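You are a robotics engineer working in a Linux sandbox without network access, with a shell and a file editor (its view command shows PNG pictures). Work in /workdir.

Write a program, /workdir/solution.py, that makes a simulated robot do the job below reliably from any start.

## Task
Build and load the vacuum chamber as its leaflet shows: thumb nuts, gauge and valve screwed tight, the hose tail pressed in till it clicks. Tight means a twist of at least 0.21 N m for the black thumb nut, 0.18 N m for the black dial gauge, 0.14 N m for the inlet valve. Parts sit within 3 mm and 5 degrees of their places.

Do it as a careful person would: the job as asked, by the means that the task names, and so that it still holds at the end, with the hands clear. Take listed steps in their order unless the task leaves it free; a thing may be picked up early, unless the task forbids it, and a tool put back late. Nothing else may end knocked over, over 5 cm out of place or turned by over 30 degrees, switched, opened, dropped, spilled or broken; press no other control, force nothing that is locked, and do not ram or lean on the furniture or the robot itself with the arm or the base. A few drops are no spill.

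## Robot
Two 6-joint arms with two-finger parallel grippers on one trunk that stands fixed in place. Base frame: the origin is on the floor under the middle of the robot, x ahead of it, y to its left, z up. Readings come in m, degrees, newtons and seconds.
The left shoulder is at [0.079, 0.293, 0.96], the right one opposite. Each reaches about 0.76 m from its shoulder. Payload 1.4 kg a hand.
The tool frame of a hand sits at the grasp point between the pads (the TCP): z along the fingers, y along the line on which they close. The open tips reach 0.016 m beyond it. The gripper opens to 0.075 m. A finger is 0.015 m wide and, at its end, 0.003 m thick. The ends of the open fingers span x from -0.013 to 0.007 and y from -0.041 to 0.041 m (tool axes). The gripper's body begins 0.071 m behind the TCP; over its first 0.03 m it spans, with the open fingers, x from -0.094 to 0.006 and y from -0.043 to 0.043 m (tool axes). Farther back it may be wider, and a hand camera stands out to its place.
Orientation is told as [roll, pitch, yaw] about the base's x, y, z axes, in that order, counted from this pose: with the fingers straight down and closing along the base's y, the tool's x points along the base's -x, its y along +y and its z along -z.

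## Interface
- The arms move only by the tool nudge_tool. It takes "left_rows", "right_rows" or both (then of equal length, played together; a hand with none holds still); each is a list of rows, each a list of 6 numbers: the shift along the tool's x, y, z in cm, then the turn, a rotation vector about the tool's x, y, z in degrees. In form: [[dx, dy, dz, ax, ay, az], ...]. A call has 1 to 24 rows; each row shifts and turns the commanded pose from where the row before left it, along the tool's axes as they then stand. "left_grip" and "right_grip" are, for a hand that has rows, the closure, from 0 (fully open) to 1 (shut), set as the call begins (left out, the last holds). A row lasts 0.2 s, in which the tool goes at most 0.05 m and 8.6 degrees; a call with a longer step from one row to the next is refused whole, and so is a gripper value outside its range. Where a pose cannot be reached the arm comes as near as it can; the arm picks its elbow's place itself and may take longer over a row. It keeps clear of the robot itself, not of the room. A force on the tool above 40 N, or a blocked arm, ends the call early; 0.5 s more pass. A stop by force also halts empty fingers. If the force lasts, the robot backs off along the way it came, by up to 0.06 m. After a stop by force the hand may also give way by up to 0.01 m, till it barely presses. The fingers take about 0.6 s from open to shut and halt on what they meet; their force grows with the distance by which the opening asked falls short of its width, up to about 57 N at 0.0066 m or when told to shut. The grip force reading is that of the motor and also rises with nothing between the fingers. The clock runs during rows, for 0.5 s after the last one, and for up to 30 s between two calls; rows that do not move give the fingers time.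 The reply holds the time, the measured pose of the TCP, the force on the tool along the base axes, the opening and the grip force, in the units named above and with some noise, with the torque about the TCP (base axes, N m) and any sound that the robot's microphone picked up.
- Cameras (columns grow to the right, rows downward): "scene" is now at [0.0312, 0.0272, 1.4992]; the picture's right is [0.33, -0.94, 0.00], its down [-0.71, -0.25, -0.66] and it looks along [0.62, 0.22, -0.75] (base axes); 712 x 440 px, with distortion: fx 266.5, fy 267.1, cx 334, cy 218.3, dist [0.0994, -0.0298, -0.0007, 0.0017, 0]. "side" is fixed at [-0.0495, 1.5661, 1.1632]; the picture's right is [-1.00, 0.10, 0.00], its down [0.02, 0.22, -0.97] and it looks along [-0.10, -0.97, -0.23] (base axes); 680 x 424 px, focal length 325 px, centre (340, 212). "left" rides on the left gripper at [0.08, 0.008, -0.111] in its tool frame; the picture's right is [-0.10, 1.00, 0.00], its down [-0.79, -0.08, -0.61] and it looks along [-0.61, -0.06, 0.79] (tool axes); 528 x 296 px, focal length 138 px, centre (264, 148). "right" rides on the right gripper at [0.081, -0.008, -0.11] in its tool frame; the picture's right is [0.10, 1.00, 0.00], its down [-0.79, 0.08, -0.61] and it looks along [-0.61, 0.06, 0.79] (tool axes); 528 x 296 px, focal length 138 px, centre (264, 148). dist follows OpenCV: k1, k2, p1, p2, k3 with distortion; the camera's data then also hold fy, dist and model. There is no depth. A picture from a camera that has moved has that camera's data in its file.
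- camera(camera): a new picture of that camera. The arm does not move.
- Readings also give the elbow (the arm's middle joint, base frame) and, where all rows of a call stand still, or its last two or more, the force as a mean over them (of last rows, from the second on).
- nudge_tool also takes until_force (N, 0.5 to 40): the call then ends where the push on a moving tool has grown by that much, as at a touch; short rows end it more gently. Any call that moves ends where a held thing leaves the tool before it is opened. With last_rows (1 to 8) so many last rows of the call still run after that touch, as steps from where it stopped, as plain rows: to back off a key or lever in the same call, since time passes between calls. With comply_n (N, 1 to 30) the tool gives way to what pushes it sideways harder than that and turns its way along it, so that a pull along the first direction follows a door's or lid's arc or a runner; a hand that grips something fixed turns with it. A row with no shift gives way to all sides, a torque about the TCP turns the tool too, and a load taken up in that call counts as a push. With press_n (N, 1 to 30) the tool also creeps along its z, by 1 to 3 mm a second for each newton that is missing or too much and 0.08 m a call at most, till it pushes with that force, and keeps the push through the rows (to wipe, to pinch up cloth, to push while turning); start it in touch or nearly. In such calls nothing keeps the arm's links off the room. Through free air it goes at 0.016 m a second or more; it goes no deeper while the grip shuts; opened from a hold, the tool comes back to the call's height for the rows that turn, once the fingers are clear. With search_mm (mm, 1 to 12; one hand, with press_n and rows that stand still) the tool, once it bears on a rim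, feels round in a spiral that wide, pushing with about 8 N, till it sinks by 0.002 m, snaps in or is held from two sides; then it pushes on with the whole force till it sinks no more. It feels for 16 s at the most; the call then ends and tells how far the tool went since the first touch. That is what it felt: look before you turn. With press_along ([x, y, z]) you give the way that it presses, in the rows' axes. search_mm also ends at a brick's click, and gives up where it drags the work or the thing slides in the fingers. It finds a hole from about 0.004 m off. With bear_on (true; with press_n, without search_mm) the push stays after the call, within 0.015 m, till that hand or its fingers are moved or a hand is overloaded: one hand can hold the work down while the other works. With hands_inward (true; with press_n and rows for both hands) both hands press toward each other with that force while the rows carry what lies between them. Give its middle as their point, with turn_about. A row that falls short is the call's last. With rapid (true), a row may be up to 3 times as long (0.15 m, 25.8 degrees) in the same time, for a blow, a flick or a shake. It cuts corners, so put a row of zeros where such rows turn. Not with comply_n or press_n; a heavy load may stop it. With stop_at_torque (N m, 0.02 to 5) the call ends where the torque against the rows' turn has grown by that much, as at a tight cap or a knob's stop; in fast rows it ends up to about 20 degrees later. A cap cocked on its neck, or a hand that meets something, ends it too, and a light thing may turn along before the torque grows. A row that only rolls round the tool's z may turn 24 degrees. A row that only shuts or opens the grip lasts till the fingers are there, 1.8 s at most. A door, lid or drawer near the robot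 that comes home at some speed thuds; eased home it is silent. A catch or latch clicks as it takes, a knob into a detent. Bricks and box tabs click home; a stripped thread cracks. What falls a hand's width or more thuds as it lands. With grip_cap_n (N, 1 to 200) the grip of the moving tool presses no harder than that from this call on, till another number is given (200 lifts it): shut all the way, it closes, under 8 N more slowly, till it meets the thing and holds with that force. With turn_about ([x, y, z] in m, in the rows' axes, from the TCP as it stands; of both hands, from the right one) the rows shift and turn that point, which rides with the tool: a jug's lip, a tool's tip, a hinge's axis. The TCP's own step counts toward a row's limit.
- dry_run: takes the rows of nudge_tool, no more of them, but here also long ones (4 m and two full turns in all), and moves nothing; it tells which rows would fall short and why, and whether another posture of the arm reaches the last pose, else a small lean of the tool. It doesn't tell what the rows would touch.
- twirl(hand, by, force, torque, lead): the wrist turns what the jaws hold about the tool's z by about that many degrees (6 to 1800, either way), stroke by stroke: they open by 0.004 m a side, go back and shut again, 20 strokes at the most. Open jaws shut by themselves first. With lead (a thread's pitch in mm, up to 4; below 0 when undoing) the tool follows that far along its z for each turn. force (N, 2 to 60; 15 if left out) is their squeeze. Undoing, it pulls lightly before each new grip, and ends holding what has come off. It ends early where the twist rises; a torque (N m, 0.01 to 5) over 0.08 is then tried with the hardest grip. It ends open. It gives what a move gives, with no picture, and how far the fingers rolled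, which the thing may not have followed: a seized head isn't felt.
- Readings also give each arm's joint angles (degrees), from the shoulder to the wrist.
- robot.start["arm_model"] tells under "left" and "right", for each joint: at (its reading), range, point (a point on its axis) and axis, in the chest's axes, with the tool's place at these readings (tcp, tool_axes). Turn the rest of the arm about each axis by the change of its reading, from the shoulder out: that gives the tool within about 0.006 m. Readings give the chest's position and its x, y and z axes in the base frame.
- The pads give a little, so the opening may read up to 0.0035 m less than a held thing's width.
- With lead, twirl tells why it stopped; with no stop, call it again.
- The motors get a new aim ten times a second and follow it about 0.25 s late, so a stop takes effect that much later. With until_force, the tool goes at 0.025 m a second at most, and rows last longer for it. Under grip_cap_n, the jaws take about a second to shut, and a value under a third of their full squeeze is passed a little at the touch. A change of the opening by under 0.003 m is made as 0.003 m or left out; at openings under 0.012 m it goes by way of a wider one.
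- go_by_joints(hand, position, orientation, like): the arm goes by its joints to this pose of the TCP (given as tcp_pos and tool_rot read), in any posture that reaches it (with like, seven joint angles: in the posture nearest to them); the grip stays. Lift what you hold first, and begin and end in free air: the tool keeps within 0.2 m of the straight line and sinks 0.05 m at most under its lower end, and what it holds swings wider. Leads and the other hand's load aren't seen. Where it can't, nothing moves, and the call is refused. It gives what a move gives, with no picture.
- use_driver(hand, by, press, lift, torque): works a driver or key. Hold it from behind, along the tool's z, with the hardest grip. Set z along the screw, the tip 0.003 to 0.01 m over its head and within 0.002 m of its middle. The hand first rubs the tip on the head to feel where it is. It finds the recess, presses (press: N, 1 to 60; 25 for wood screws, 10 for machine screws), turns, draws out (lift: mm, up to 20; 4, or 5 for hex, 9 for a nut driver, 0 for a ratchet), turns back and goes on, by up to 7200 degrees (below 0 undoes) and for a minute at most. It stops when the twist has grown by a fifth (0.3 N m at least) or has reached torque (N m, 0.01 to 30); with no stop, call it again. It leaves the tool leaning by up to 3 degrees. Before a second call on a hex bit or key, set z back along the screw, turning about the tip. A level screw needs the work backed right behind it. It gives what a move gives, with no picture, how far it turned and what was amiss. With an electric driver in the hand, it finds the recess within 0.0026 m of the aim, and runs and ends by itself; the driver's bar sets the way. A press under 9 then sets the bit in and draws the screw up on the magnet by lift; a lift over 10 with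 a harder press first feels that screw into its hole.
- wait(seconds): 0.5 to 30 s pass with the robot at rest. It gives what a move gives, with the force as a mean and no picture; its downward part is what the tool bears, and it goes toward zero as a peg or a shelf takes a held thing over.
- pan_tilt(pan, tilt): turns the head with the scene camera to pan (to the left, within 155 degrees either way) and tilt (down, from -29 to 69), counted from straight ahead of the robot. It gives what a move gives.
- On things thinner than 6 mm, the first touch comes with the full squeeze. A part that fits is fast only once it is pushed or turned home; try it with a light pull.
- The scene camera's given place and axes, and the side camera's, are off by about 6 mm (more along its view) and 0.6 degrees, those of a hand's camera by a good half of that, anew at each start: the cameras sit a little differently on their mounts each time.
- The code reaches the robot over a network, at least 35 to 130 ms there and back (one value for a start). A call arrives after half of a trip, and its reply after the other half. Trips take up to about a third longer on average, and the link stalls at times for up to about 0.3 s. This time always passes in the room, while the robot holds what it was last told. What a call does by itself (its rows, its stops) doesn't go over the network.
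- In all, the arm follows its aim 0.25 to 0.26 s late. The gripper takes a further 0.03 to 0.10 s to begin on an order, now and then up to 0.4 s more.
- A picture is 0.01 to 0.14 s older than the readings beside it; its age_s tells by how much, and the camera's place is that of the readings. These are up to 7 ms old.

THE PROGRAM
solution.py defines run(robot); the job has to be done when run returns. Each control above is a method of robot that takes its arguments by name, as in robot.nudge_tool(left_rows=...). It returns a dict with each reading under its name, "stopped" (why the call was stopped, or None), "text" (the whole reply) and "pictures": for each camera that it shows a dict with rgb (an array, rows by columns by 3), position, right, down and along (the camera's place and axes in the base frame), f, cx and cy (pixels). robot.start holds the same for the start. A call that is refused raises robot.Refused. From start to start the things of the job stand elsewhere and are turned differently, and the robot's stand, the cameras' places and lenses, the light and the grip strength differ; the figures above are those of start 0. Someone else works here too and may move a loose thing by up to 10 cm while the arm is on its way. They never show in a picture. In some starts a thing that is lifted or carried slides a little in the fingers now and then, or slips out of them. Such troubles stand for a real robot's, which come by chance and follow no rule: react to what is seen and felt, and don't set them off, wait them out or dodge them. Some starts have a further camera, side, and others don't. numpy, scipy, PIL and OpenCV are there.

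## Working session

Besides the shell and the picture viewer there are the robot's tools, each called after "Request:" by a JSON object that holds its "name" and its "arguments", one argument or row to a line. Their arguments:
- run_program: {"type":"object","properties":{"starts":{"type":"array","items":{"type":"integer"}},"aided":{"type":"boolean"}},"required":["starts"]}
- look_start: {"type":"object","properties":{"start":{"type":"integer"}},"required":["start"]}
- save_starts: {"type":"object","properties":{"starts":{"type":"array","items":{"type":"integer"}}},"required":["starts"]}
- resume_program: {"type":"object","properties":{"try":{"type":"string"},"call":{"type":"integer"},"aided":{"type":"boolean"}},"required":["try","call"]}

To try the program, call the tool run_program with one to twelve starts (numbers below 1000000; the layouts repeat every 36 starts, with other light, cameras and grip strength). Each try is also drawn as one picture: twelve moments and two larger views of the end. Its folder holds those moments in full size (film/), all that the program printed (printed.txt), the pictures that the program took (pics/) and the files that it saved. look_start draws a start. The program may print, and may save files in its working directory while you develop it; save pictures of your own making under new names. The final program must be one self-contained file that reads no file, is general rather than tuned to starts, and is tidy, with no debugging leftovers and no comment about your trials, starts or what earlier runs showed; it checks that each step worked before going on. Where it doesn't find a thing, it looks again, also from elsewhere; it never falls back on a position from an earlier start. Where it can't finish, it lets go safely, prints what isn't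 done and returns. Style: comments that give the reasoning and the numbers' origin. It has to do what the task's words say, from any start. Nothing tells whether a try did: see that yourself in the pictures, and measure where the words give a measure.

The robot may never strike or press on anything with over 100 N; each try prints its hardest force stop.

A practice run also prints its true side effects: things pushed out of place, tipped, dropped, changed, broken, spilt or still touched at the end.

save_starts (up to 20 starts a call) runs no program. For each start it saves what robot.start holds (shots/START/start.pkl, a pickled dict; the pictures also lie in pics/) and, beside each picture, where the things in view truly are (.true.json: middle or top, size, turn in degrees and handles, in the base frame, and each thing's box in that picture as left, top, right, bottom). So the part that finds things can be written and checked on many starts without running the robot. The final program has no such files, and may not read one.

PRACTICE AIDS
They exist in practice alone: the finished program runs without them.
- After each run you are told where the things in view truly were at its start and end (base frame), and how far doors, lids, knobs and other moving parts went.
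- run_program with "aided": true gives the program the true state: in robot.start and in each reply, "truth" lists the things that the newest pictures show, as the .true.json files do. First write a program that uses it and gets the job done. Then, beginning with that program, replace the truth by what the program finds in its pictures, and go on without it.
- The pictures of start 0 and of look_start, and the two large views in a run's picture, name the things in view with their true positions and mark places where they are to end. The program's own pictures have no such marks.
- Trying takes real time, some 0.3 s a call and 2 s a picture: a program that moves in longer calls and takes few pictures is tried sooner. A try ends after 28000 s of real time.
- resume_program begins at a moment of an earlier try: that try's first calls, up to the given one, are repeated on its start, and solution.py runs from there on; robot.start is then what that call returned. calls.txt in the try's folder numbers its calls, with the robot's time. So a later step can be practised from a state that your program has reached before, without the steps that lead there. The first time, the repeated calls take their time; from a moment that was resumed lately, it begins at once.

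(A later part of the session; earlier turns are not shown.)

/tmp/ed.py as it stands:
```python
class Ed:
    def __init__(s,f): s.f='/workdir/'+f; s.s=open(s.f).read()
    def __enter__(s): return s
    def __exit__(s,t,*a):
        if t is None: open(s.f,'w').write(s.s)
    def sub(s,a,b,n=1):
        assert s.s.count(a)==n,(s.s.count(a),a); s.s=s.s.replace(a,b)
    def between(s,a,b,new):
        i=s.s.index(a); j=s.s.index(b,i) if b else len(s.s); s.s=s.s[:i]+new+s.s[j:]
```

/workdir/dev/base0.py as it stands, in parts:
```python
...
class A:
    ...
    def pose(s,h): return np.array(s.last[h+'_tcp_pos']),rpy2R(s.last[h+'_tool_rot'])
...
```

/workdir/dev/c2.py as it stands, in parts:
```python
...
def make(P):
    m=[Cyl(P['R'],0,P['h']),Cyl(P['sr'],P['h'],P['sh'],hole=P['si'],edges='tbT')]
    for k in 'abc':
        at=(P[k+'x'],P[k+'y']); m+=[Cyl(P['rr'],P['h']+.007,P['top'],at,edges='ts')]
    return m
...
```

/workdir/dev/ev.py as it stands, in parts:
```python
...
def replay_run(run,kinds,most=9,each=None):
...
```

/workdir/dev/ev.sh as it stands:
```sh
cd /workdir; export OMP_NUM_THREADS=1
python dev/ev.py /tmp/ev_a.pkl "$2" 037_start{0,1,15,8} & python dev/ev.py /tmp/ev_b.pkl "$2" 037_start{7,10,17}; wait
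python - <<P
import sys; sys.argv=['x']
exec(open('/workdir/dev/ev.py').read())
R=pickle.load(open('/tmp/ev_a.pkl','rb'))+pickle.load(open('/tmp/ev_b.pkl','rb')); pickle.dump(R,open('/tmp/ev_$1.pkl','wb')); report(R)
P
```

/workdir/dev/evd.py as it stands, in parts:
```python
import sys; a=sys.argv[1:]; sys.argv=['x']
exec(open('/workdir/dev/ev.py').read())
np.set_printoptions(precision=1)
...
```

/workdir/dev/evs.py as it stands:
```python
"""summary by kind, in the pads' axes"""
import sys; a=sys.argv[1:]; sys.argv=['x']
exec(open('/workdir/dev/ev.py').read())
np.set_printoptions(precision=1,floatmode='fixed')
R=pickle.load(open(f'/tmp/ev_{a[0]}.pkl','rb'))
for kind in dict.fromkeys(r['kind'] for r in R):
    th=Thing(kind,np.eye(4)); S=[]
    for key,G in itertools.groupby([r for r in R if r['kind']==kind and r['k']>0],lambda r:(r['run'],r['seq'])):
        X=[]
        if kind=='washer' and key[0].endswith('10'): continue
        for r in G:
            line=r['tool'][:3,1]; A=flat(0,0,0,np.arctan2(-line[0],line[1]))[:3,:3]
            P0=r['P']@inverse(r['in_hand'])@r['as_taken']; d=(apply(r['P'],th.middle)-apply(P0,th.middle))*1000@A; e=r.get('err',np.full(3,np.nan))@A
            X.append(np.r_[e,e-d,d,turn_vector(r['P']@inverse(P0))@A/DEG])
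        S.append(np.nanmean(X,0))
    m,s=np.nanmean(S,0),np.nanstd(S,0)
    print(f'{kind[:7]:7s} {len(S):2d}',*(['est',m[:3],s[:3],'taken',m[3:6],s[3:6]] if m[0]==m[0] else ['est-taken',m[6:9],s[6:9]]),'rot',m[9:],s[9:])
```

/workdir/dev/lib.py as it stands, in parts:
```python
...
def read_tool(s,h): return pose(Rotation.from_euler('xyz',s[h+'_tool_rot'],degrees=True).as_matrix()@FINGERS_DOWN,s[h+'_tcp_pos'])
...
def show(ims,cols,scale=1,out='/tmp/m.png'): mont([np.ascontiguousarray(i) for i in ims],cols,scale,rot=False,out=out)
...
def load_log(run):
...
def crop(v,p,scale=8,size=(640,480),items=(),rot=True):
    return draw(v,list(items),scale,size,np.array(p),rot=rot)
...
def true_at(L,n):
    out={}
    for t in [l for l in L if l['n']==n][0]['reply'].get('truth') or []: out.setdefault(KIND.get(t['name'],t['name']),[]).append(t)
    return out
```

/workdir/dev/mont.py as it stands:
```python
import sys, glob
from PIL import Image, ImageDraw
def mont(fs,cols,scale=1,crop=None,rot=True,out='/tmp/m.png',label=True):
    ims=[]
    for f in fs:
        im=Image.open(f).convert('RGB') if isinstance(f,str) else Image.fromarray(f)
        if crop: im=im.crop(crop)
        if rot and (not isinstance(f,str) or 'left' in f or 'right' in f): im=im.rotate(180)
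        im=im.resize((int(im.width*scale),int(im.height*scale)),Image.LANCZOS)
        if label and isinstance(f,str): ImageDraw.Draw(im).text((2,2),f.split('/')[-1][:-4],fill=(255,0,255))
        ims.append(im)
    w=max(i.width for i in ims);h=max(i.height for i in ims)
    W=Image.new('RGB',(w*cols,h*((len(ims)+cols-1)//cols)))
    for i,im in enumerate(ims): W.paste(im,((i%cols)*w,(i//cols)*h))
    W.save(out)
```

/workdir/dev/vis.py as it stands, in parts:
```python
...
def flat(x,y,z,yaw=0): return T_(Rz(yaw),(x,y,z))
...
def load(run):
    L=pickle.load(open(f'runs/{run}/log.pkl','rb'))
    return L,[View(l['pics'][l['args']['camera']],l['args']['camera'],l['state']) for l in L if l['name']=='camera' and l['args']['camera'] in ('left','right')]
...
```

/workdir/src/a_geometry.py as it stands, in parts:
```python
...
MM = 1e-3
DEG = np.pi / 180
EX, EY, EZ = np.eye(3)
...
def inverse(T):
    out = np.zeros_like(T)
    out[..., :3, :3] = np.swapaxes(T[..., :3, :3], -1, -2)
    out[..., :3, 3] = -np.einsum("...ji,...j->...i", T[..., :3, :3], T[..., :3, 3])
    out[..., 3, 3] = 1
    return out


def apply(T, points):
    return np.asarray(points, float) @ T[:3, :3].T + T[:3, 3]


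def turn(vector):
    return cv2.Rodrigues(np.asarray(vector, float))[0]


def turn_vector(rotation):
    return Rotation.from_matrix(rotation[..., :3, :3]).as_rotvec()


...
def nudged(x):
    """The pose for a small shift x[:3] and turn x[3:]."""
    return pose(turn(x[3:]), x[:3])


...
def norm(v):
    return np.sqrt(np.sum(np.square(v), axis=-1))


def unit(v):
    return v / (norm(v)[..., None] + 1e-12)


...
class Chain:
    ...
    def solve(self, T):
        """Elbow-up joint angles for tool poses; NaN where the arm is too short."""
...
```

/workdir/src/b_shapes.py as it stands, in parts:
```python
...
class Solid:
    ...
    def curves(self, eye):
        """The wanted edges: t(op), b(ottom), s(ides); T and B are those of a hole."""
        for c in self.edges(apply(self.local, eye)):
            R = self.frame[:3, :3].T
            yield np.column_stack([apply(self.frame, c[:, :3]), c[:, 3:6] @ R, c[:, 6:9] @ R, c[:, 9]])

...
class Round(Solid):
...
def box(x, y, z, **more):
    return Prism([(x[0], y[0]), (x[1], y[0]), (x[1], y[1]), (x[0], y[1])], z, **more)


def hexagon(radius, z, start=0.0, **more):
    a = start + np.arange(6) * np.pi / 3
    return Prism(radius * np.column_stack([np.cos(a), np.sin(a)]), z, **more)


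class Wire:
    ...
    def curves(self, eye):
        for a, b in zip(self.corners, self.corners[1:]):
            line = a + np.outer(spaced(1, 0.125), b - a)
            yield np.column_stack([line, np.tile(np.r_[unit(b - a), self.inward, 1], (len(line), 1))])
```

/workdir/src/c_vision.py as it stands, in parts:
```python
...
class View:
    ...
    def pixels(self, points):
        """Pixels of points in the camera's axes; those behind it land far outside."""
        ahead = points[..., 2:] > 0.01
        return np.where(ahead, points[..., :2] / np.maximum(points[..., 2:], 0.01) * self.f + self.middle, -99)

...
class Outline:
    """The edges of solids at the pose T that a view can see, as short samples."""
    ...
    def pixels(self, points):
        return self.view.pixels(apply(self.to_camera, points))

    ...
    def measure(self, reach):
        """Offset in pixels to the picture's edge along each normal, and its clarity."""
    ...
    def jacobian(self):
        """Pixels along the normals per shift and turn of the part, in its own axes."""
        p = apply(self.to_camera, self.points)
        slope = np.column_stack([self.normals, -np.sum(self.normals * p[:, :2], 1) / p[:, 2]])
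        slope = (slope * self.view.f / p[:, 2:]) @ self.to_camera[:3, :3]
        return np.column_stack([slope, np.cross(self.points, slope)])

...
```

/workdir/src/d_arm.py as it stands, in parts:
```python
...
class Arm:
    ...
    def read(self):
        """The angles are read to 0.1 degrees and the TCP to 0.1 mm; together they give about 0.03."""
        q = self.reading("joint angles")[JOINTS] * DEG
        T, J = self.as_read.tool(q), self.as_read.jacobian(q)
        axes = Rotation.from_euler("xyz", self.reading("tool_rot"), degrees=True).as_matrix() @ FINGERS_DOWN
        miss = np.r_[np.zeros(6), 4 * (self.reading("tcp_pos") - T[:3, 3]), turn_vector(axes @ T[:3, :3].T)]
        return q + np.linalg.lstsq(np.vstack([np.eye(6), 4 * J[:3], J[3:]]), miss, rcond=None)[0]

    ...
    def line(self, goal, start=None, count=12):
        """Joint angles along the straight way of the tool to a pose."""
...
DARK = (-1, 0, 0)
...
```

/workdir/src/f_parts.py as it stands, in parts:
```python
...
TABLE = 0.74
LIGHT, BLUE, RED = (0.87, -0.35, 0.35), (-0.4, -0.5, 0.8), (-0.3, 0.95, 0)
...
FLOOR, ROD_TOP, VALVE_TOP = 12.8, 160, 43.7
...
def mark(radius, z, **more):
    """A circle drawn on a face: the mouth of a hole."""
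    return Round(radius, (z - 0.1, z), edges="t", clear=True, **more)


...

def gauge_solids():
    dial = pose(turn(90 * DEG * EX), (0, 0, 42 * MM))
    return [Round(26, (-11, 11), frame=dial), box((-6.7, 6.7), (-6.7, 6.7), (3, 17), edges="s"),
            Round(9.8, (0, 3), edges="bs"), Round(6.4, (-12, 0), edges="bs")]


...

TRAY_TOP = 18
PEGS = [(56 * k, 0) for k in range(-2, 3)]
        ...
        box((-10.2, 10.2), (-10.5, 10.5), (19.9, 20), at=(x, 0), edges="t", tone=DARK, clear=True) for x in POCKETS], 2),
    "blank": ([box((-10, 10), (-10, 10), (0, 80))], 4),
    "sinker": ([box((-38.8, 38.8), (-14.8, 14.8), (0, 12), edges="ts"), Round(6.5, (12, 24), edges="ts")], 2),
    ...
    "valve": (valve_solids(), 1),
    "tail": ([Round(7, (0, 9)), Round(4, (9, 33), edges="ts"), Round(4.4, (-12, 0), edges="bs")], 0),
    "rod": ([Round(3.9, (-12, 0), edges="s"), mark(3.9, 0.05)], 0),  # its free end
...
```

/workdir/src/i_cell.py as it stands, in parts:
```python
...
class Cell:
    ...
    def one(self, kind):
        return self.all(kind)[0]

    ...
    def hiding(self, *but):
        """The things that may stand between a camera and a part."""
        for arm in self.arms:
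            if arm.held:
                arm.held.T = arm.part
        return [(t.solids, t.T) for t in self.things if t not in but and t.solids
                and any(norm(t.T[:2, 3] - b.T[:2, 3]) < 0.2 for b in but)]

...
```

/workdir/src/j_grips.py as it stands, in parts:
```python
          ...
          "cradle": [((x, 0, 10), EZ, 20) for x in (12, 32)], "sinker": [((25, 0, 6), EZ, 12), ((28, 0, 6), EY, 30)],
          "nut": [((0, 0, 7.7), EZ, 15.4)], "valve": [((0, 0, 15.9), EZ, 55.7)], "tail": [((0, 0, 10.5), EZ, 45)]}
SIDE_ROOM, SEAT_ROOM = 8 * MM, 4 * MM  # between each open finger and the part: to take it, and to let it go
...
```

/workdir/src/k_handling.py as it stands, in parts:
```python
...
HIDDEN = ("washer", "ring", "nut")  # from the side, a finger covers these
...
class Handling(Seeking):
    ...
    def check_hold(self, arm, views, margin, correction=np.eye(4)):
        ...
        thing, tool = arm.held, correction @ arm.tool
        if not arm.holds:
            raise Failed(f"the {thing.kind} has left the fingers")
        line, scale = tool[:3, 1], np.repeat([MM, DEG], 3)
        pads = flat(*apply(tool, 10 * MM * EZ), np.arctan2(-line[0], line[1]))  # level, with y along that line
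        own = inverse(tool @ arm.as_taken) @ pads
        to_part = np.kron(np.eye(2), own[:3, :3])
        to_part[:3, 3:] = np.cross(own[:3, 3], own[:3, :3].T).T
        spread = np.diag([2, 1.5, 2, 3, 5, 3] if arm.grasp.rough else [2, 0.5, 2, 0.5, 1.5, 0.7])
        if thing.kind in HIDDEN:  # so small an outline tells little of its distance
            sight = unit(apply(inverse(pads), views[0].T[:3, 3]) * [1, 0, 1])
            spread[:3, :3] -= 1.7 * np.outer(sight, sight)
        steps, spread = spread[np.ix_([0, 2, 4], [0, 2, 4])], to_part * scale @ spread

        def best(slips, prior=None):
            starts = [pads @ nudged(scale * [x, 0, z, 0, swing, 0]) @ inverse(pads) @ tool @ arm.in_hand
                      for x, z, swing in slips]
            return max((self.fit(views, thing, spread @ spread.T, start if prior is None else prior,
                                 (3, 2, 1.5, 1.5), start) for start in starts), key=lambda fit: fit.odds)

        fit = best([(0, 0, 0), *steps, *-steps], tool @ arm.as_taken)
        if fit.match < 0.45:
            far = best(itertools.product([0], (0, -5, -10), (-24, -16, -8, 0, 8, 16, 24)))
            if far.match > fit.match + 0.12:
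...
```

View /tmp/m.png

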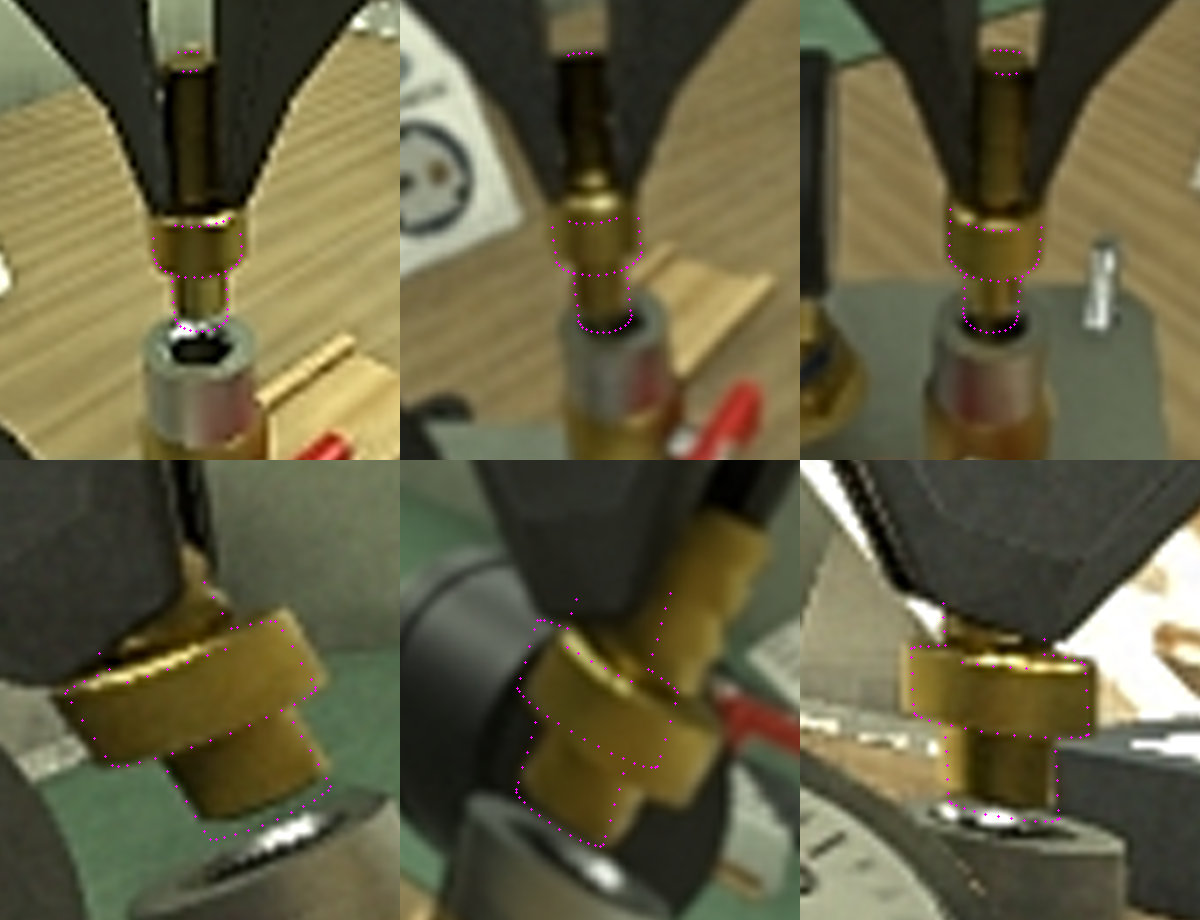

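```bash
cd /workdir && cat > dev/sf.py <<'E'
import sys; sys.argv=['x']
exec(open('/workdir/dev/ev.py').read())
def gather(kind,starts=(0,1,7,8,10,15,17),most=5):
    G=[]
    def each(r,c,arm,seat,V):
        if r['k']>0 and len(V)>1: G.append([V,r['P'],c.hiding(arm.held),r])
    for s in starts: replay_run(f'037_start{s}',[kind],most,each)
    return G
def group_fit(G,make,P,free,reach=1.5,iters=5,spread=(2,2,2,1.5,1.5,1.5)):
    W=np.diag(1/(np.array(spread)*np.repeat([MM,DEG],3))**2); poses=[g[1] for g in G]
    for it in range(iters):
        nf=len(free); H=np.zeros((nf,nf)); bb=np.zeros(nf); st=[]; ss=sw=0
        for (V,Tp,others,_),To in zip(G,poses):
            JS,JJ,D,Wt=[],[],[],[]
            for v in V:
                o=Outline(v,make(P),To,others); eye=inverse(o.to_camera)[:3,3]; Js=[]
                if len(o.at)<6: continue
                for k in free:
                    X2=np.vstack([c for s in make({**P,k:P[k]+1e-4}) for c in s.curves(eye)])[:,:3]
                    Js.append(((o.pixels(X2[o.shown])-o.at)*o.normals).sum(1)/1e-4 if len(X2)==len(o.shown) else np.zeros(len(o.at)))
                d,w=o.measure(reach); JS.append(np.stack(Js,1)); JJ.append(o.jacobian()); D.append(d); Wt.append(o.weights*w/(1+(d/(reach*.5))**2)**2/.25)
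            Js,J,d,w=np.vstack(JS),np.vstack(JJ),np.hstack(D),np.hstack(Wt); back=inverse(To)@Tp
            A=np.linalg.inv(J.T@(J*w[:,None])+W); B=J.T@(Js*w[:,None]); c=J.T@(w*d)+W@np.r_[back[:3,3],turn_vector(back)]
            H+=Js.T@(Js*w[:,None])-B.T@A@B; bb+=Js.T@(w*d)-B.T@A@c; st.append((A,B,c)); ss+=(w*d*d).sum(); sw+=w.sum()
        x=np.linalg.solve(H+np.eye(nf)*.3,bb); P={**P,**{k:P[k]+dx for k,dx in zip(free,x)}}; poses=[To@nudged(A@(c-B@x)) for To,(A,B,c) in zip(poses,st)]
    print({k:round(float(P[k]),2) for k in free},'rms',round(np.sqrt(ss/sw),3)); return P,poses
E
cat > /tmp/a.py <<'E'
exec(open('/workdir/dev/sf.py').read())
ims=[]
G=gather('tail',(1,17))
mk=lambda P:[Round(P['rc'],(0,P['hc'])),Round(P['rb'],(P['hc'],P['top']),edges='ts'),Round(P['rs'],(P['low'],0),edges='bs')]
P=dict(rc=7,hc=9,rb=4,top=33,rs=4.4,low=-12); P,T=group_fit(G,mk,P,list(P),2.5); P,T=group_fit(G,mk,P,list(P))
G=gather('valve',(0,1,7,17))
mk=lambda P:[hexagon(P['rh'],(0,P['hh']),edges="bs"),Round(P['r1'],(P['hh'],P['h1']),edges="s"),Round(P['r2'],(P['h1'],P['top']),edges="ts"),mark(5,P['top'],tone=DARK),box((-P['hx'],P['hx']),(P['y0'],P['y1']),(P['z0'],P['z1']),tone=RED),Round(P['rs'],(P['low'],0),edges="bs")]
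P=dict(rh=11.5,hh=8,r1=11,h1=30,r2=9.5,top=43.7,hx=16.5,y0=-20,y1=-15.2,z0=13,z1=23,rs=6.4,low=-12); P,T=group_fit(G,mk,P,list(P),2.5); P,T=group_fit(G,mk,P,list(P))
for i in (1,-1): ims+=[crop(v,apply(T[i],[0,0,.008]),6,(380,420),[(mk(P),T[i])]) for v in G[i][0]]
G=gather('gauge',(0,1,7,17))
mk=lambda P:[Round(P['R'],(-P['d0'],P['d1']),frame=pose(turn(90*DEG*EX),(0,0,P['zc']*MM))),box((-P['b'],P['b']),(-P['b'],P['b']),(3,17),edges="s"),Round(P['rf'],(0,3),edges="bs"),Round(P['rs'],(P['low'],0),edges="bs")]
P=dict(R=26,d0=11,d1=11,zc=42,b=6.7,rf=9.8,rs=6.4,low=-12); P,T=group_fit(G,mk,P,list(P),2.5); P,T=group_fit(G,mk,P,list(P))
for i in (6,-1): ims+=[crop(v,apply(T[i],[0,0,.008]),6,(380,420),[(mk(P),T[i])]) for v in G[i][0]]
show(ims,4)
G=gather('blank',most=3)
mk=lambda P:[box((-P['a'],P['a']),(-P['b'],P['b']),(0,P['h']))]
P=dict(a=10,b=10,h=80); P,T=group_fit(G,mk,P,list(P))
E
rm -f /tmp/m.png; python /tmp/a.py
```

```text
{'rc': 7.59, 'hc': 9.0, 'rb': 4.16, 'top': 33.1, 'rs': 4.2, 'low': -13.32} rms 0.341
{'rc': 7.56, 'hc': 9.0, 'rb': 4.24, 'top': 33.12, 'rs': 4.22, 'low': -13.3} rms 0.256
{'rh': 11.34, 'hh': 8.0, 'r1': 10.84, 'h1': 30.0, 'r2': 9.5, 'top': 43.78, 'hx': 16.5, 'y0': -19.12, 'y1': -14.44, 'z0': 15.9, 'z1': 24.01, 'rs': 5.97, 'low': -10.96} rms 0.415
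{'rh': 11.39, 'hh': 8.0, 'r1': 10.92, 'h1': 30.0, 'r2': 9.51, 'top': 43.66, 'hx': 16.5, 'y0': -18.88, 'y1': -14.66, 'z0': 15.53, 'z1': 23.96, 'rs': 5.98, 'low': -11.33} rms 0.318
{'R': 26.23, 'd0': 11.54, 'd1': 11.26, 'zc': 41.67, 'b': 6.72, 'rf': 9.43, 'rs': 5.74, 'low': -12.76} rms 0.475
{'R': 26.28, 'd0': 11.61, 'd1': 11.19, 'zc': 41.75, 'b': 6.72, 'rf': 9.48, 'rs': 5.77, 'low': -13.31} rms 0.327
{'a': 10.05, 'b': 10.05, 'h': 79.48} rms 0.23
```

View /tmp/m.png

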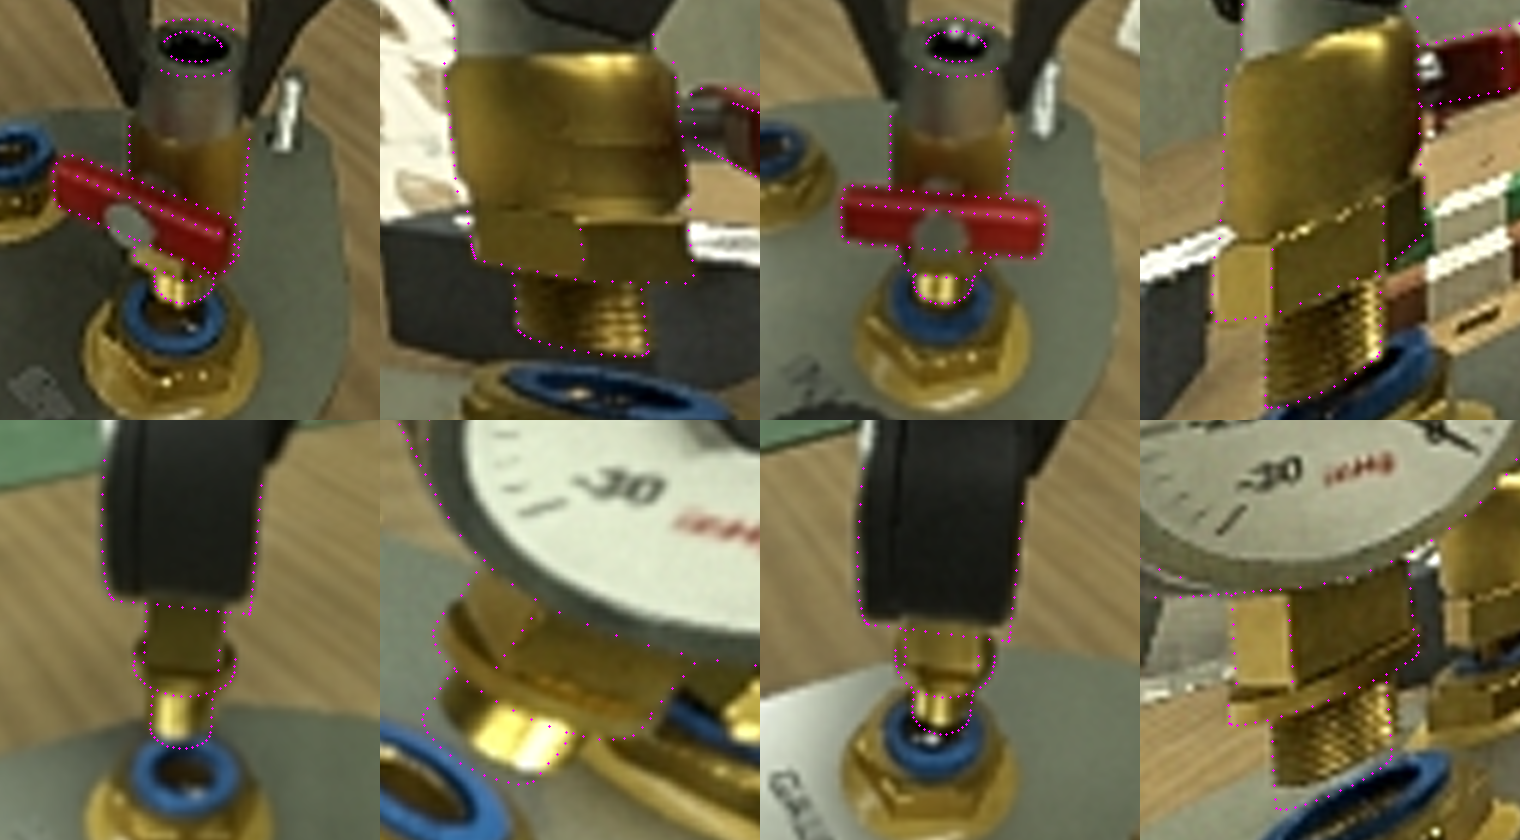

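```bash
cd /workdir && cat > /tmp/e.py <<'E'
exec(open('dev/ed.py').read())
with Ed('src/f_parts.py') as e:
    e.between("def gauge_solids","TRAY_TOP = 18",'''def stem(radius):
    """Its end is left out: over a hole, that is easily taken for the hole's rim."""
    return Round(radius, (-11, 0), edges="s")


def gauge_solids():
    dial = pose(turn(90 * DEG * EX), (0, 0, 41.8 * MM))
    return [Round(26.2, (-11.4, 11.2), frame=dial), box((-6.7, 6.7), (-6.7, 6.7), (3, 17), edges="s"),
            Round(9.5, (0, 3), edges="bs"), stem(5.9)]


def valve_solids():
    return [hexagon(11.4, (0, 8), edges="bs"), Round(10.9, (8, 30), edges="s"), Round(9.5, (30, VALVE_TOP), edges="ts"),
            mark(5, VALVE_TOP, tone=DARK), box((-16.5, 16.5), (-19, -14.7), (15.3, 24), tone=RED), stem(5.9)]


''')
    e.sub('''[Round(7, (0, 9)), Round(4, (9, 33), edges="ts"), Round(4.4, (-12, 0), edges="bs")]''','''[Round(7.4, (0, 9.6)), Round(4.2, (9.6, 33), edges="ts"), stem(4.2)]''')
    e.sub('''"blank": ([box((-10, 10), (-10, 10), (0, 80))], 4),''','''"blank": ([box((-10, 10), (-10, 10), (0, 79.5))], 4),''')
with Ed('src/j_grips.py') as e:
    e.sub('"valve": [((0, 0, 15.9), EZ, 55.7)], "tail": [((0, 0, 10.5), EZ, 45)]','"valve": [((0, 0, 16.3), EZ, 54.7)], "tail": [((0, 0, 11), EZ, 44)]')
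with Ed('src/k_handling.py') as e:
    e.between("        spread = np.diag([2, 1.5","        def best(slips",'''        spread = np.diag([2, 1.5, 2, 3, 5, 3] if arm.grasp.rough else [2, 0.5, 2, 0.5, 1.5, 0.7])
        sight = unit(apply(inverse(pads), views[0].T[:3, 3]) * [1, 0, 1])
        if thing.kind in HIDDEN:  # so small an outline tells little of its distance
            spread[:3, :3] -= 1.7 * np.outer(sight, sight)
        steps = np.vstack([spread[::2, ::2]] + [(*far * sight[::2], 0) for far in (3, 6) if len(views) > 1])
        spread = to_part * scale @ spread

''')
E
python /tmp/e.py; bash dev/ev.sh v2 blank,tube,valve,gauge,tail,lid;  python -W ignore dev/evs.py v2
```

```text
blank        n= 72 cpu 0.70 jump 0.85 xy med 0.79 p90 1.66 max 3.2 | z 0.2+-0.9 | yaw 1.4 tilt 0.4
tube         n= 28 cpu 1.72 jump 0.00 xy med 0.97 p90 1.31 max 2.1 | z 0.9+-0.8 | yaw 0.0 tilt 0.6
lid          n= 15 cpu 1.49 jump 1.07 xy med 0.49 p90 1.36 max 1.6 | z 0.8+-1.3 | yaw 0.5 tilt 0.4
valve        n= 13 cpu 1.03 jump 0.39
gauge        n= 18 cpu 0.91 jump 0.32
tail         n= 12 cpu 0.85 jump 0.99
blank   18 est [ 0.5 -0.1  0.4] [0.7 0.4 0.6] taken [-1.5 -0.1  0.4] [1.0 0.3 0.6] rot [-0.0  0.4 -0.2] [0.2 0.3 0.6]
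tube     5 est [ 0.4 -0.4  0.8] [0.4 0.8 0.6] taken [ 0.5 -0.4  0.6] [0.5 0.9 0.8] rot [-0.2  0.1 -0.0] [0.4 0.1 0.0]
lid      5 est [0.4 0.1 0.7] [0.4 0.3 1.1] taken [0.4 0.0 0.4] [0.3 0.4 0.7] rot [ 0.4  0.6 -0.2] [0.3 0.8 0.2]
valve    4 est-taken [ 0.5  0.2 -0.7] [1.7 0.1 0.9] rot [ 0.0 -0.0 -0.4] [0.2 0.4 0.5]
gauge    4 est-taken [-0.5  0.2 -1.5] [0.5 0.1 1.2] rot [-0.2 -1.6 -0.6] [0.1 1.1 0.3]
tail     3 est-taken [ 3.5  0.2 -1.8] [2.7 0.2 1.5] rot [ 0.0  0.2 -0.0] [0.1 1.0 0.0]
```

```bash
cd /workdir && cat > /tmp/a.py <<'E'
import sys; sys.argv=['x']
exec(open('/workdir/dev/ev.py').read())
ims=[]; np.set_printoptions(precision=1)
def each(r,c,arm,seat,V):
    if r['k']==2 and 'err' in r and norm((r['err']-r['terr'])[:2])>1.0 and len(ims)<8:
        print(r['run'],r['n'],r['err'],r['terr'],[n[1:] for n in r['notes'] if 'anchor' in n[0]])
        for v in V: ims.append(crop(v,apply(r['P'],[0,0,.025]),4,(380,500),[(arm.held.solids,r['P']),(seat.target.solids,seat.target.T),(c.one('base').solids,c.one('base').T)]))
for s in (7,1,15): replay_run(f'037_start{s}',['blank'],3,each)
show(ims[::2]+ims[1::2],len(ims)//2)
E
rm -f /tmp/m.png; python /tmp/a.py | sed 's/np.float64//g; s/array//g; s/\([0-9]\.[0-9][0-9]\)[0-9]*/\1/g'
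```

```text
037_start7 267 [-0.1  1.5 -0. ] [-1.4 -0.8  1.2] [('right', ([-0.6,  1.9,  3.2]), ([ 0.5,  0.7, -0.2]), (0.85), (0.69)), ('left', ([ 2.1, -1.8,  2.9]), ([-0.2,  0.3, -0.1]), (0.59), (0.35))]
037_start7 416 [ 1.  -0.5  0.3] [0.9 0.7 0.1] [('right', ([-0.2,  1.4,  3.9]), ([ 0.2,  0.5, -0.2]), (0.86), (0.70)), ('left', ([-1.2,  0.3,  3.5]), ([-0.2,  0.7, -0. ]), (0.64), (0.58))]
037_start1 218 [ 0.1  1.5 -0.2] [-0.1 -0.2  0.1] [('right', ([1.5, 1.4, 2.2]), ([0.2, 0.1, 0.1]), (0.88), (0.70)), ('left', ([ 0.6, -2. ,  0.8]), ([-0.9,  0.5,  0.4]), (0.66), (0.37))]
037_start15 217 [ 0.7  1.7 -0.4] [0.5 0.1 0.2] [('right', ([-0.5,  4.7,  1.2]), ([-0. ,  0.3,  0.9]), (0.88), (0.69)), ('left', ([1.5, 1.8, 1.7]), ([-0.4,  0.1,  0.6]), (0.62), (0.38))]
```

View /tmp/m.png

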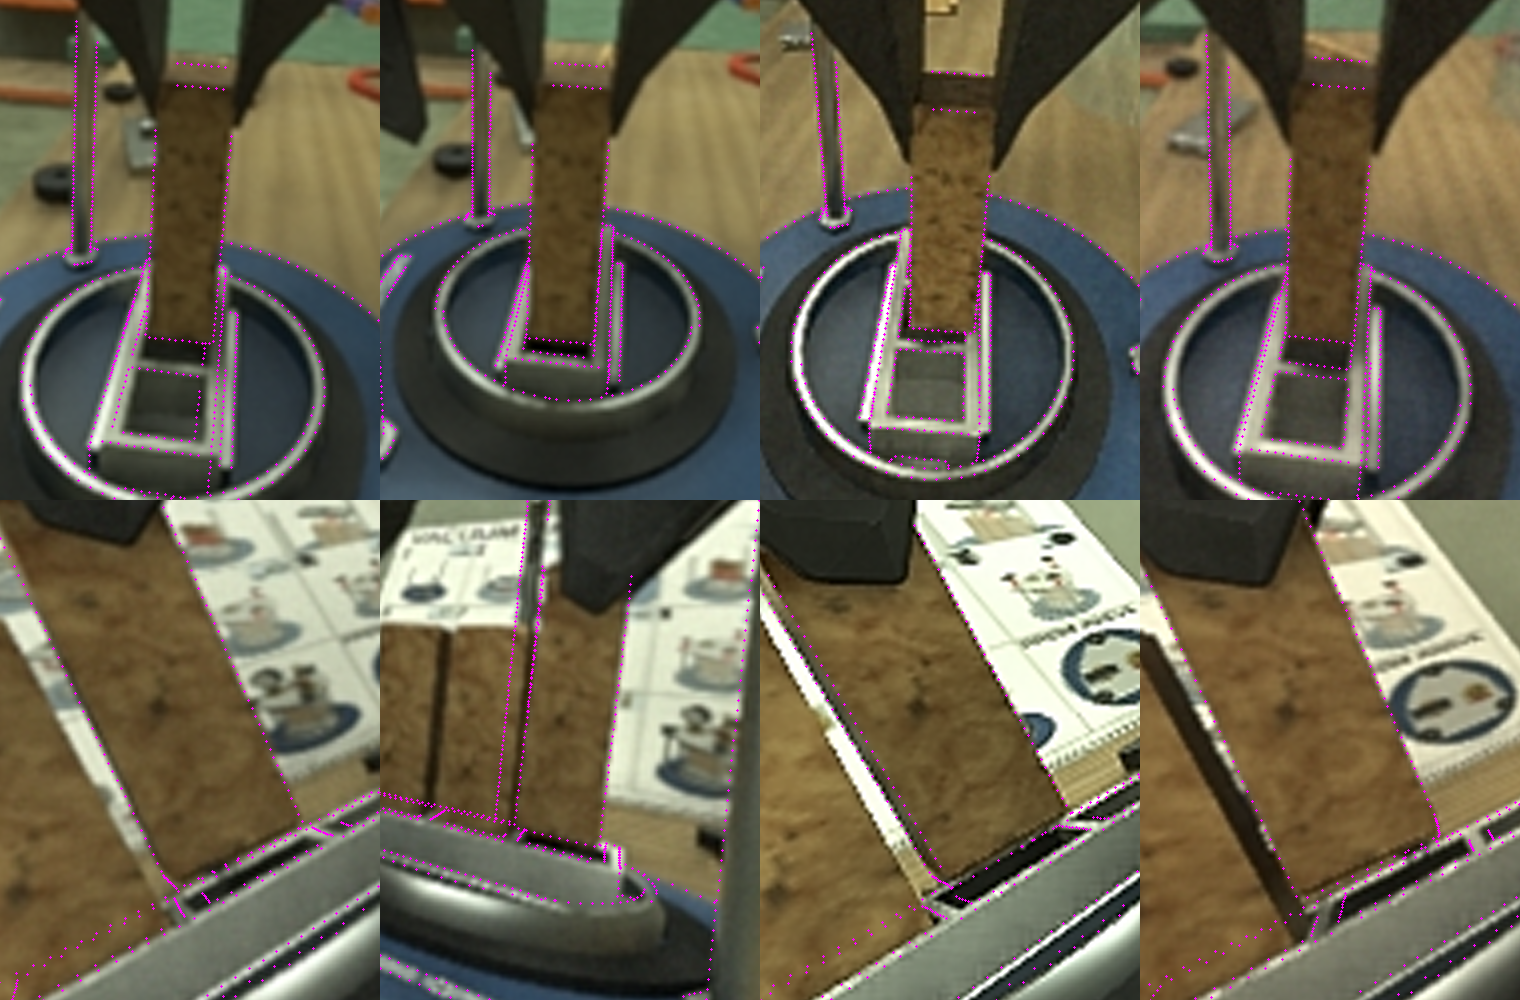

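```bash
cd /workdir && cat > /tmp/a.py <<'E'
import sys; sys.argv=['x']
exec(open('/workdir/dev/ev.py').read())
R=pickle.load(open('/tmp/ev_v1.pkl','rb')); X=[]
for key,G in itertools.groupby([r for r in R if r['eyes']>1 and r['k']>0],lambda r:(r['run'],r['seq'])):
    G=list(G); a=np.mean([[n for n in r['notes'] if 'anchor' in n[0]][1][-2:] for r in G],0)
    e=np.mean([norm((r['err']-r.get('terr',0))[:2]) for r in G if 'err' in r] or [np.nan]); t=[n[-2:] for r in G for n in r['notes'] if 'target' in n[0]]
    X.append((G[0]['kind'],a[1],a[0],e,np.mean(t,0) if t else None,len(G)))
for k in dict.fromkeys(x[0] for x in X): print(k,' '.join(f'{x[1]:.2f}:{x[3]:.1f}' if x[3]==x[3] else f'{x[1]:.2f}/{x[4][0]:.2f},{x[4][1]:.2f}:n{x[5]}' for x in sorted([x for x in X if x[0]==k],key=lambda x:x[1])))
E
python /tmp/a.py
```

```text
black gasket 0.62:0.5 0.64:1.7 0.70:0.8 0.71:0.5 0.72:0.3 0.75:0.9 0.77:0.9
cradle 0.39:1.0 0.39:0.7 0.49:0.4 0.52:1.0 0.56:0.7 0.57:0.4 0.58:0.7
blank 0.34:0.3 0.35:1.6 0.39:0.8 0.39:1.1 0.40:1.7 0.42:0.7 0.42:0.7 0.43:0.5 0.43:0.8 0.44:0.6 0.45:0.4 0.50:0.6 0.50:0.7 0.51:0.6 0.54:1.1 0.54:0.8 0.60:1.0 0.69:0.9
sinker 0.28:0.8 0.28:1.0 0.32:1.7 0.32:1.8 0.45:1.1 0.64:0.7
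tube 0.64:0.9 0.65:3.1 0.66:0.6 0.66:1.1 0.70:2.8
red gasket 0.19:1.2 0.28:0.7 0.46:2.4 0.47:1.4 0.48:0.5
lid 0.11:0.2 0.12:0.5 0.12:0.3 0.12:1.2 0.24:1.1
valve 0.10/0.00,0.21:n3 0.22/0.00,0.00:n6 0.28/0.00,0.00:n2 0.40/0.00,0.00:n2
gauge 0.18/0.00,0.00:n2 0.25/0.58,0.21:n4 0.36/0.56,0.32:n8 0.38/0.00,0.00:n4
tail 0.09/0.51,0.73:n7 0.16/0.51,0.79:n2 0.20/0.50,0.81:n2
```

```bash
cd /workdir && cat > /tmp/a.py <<'E'
exec(open('/workdir/dev/lib.py').read())
np.set_printoptions(precision=1)
for run in ['036_start3','036_start5','036_start6','037_start0','037_start1','037_start7','037_start17']:
    L=load_log(run); N=open(f'/workdir/runs/{run}/notes.txt').read().splitlines(); byn={l['n']:l for l in L}
    for i,l in enumerate(N):
        if 'CHECKPOINT done ring' in l:
            n=int(l.split()[0]); out=[]
            side=byn[n]['args'].get('camera','right'); T=read_tool(byn[n]['state'],side if side!='scene' else 'right'); line=T[:3,1]; A=flat(0,0,0,np.arctan2(-line[0],line[1]))[:3,:3]
            op=max(k for k in range(n-12,n) if byn[k]['state'][f'{side}_opening']<.023) if side!='scene' else n
            for k in (op-1,op,op+1,n):
                tr=true_at(L,k)
                if 'ring' not in tr or 'base' not in tr: out.append(None); continue
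                b=tr['base'][0]; B=flat(*b['centre'][:2],TABLE,b['yaw']*DEG)
                d,t=min((((t['centre']-apply(B,[x*MM,0,.1472]))*1000,t['tilt']) for t in tr['ring'] for x in ((32,) if any('done ring' in m for m in N[:i]) else (-32,))),key=lambda a:norm(a[0]))
                out.append(f'{d@A} {t}')
            print(run,n,*out,[m.split('SITS ring')[1] for m in N[i-3:i] if 'SITS' in m],round(byn[op]['state'][f'{side}_opening']*1000,1))
E
python /tmp/a.py
```

```text
Traceback (most recent call last):
  File "/tmp/a.py", line 9, in <module>
    op=max(k for k in range(n-12,n) if byn[k]['state'][f'{side}_opening']<.023) if side!='scene' else n
       ~~~^^^^^^^^^^^^^^^^^^^^^^^^^^^^^^^^^^^^^^^^^^^^^^^^^^^^^^^^^^^^^^^^^^^^^
ValueError: max() iterable argument is empty
```

```bash
cd /workdir && sed -i 's/op=max(k for k in range(n-12,n) if byn\[k\]\[.state.\]\[f.{side}_opening.\]<.023) if side!=.scene. else n/op,side=max((k,s) for k in range(n-99,n) for s in("left","right") if byn[k]["state"][s+"_opening"]<.023); line=read_tool(byn[op]["state"],side)[:3,1]; A=flat(0,0,0,np.arctan2(-line[0],line[1]))[:3,:3]/' /tmp/a.py && cp /tmp/a.py dev/rings.py && python /tmp/a.py
```

```text
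036_start3 1317 [1.3 1.8 2.8] 0 [1.3 1.8 2.8] 0 [ 0.6  1.1 -0.2] 7 [0.6 1.1 0.8] 7 [] 19.3
036_start5 1466 [0.9 0.6 5.8] 1 [0.9 0.6 5.8] 1 [0.9 0.6 0.8] 8 [0.9 0.6 0.8] 8 [' [0.33 0.45 2.04] [ 0.34 -0.62  0.  ] 0.80 0.61'] 19.2
036_start5 1497 [0.1 1.1 8.8] 1 [0.1 1.1 8.8] 1 [ 0.1  1.1 -0.2] 6 [ 0.1  1.1 -0.2] 6 [' [0.02 0.77 1.07] [ 0.09  0.05 -0.  ] 0.66 0.48'] 19.2
036_start6 867 [-0.5  1.6  2.8] 0 [-0.5  1.6  2.8] 0 [-1.   0.7 -0.2] 6 [-1.   0.7 -0.2] 6 [' [-0.26  1.3   1.23] [ 0.25  0.01 -0.  ] 0.80 0.52'] 19.2
036_start6 894 [-1.6  0.8  4.8] 1 [-1.6  0.8  4.8] 1 [-0.7  0.3 -1.2] 0 [-0.7  0.3 -1.2] 0 [' [ 0.15 -0.18 -0.07] [-0.13  0.4  -0.  ] 0.64 0.46'] 19.0
037_start0 780 [ 1.6 -1.2  3.8] 1 [ 1.6 -1.2  3.8] 1 [ 0.9 -1.9  0.8] 12 [ 0.9 -1.9  0.8] 12 [' [ 1.59 -0.38  1.78] [ 0.25 -0.01 -0.  ] 0.58 0.61'] 19.5
037_start0 808 [-1.   0.5  2.8] 1 [-1.   0.5  2.8] 1 [-1.   0.5 -1.2] 0 [-1.   0.5 -1.2] 0 [' [-0.16 -0.11 -0.18] [ 0.02  0.14 -0.  ] 0.63 0.53'] 19.0
037_start1 585 [-0.3 -1.3  2.8] 1 [-0.3 -1.3  2.8] 1 [-0.3 -1.3 -1.2] 0 [-0.3 -1.3 -1.2] 0 [' [ 0.08 -0.22  0.31] [ 0.21  0.15 -0.  ] 0.58 0.45'] 19.5
037_start1 612 [-2.3  0.3  3.8] 1 [-2.3  0.3  3.8] 1 [-2.3  0.3  0.8] 8 [-2.3  0.3  0.8] 8 [' [-0.14  0.04 -0.02] [ 0.05  0.12 -0.  ] 0.57 0.46'] 19.5
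037_start7 716 [-0.4  0.4  4.8] 1 [-0.4  0.4  4.8] 1 [-0.4  0.4 -1.2] 0 [-0.4  0.4 -1.2] 0 [' [-0.04  0.6   0.91] [ 0.2   0.34 -0.  ] 0.56 0.41'] 19.2
037_start7 739 [-3.1 -0.5  5.8] 0 [-3.1 -0.5  5.8] 0 [-2.3 -1.   0.8] 7 [-2.3 -1.   0.8] 7 [' [ 0.07 -0.27 -0.06] [-0.03  0.22 -0.  ] 0.57 0.43'] 19.2
037_start17 649 [-2.1 -0.7  2.8] 1 [-2.1 -0.7  2.8] 1 [-1.4 -1.4  0.8] 6 [-1.4 -1.4  0.8] 6 [' [ 0.18 -0.41 -0.17] [-0.26  0.08  0.  ] 0.62 0.47'] 19.1
037_start17 672 [-2.1  0.8  4.8] 0 [-2.1  0.8  4.8] 0 [-1.4  0.   0.8] 7 [-1.4  0.   0.8] 7 [' [-0.57 -0.05 -0.56] [ 0.24 -0.16 -0.  ] 0.63 0.51'] 19.1
```

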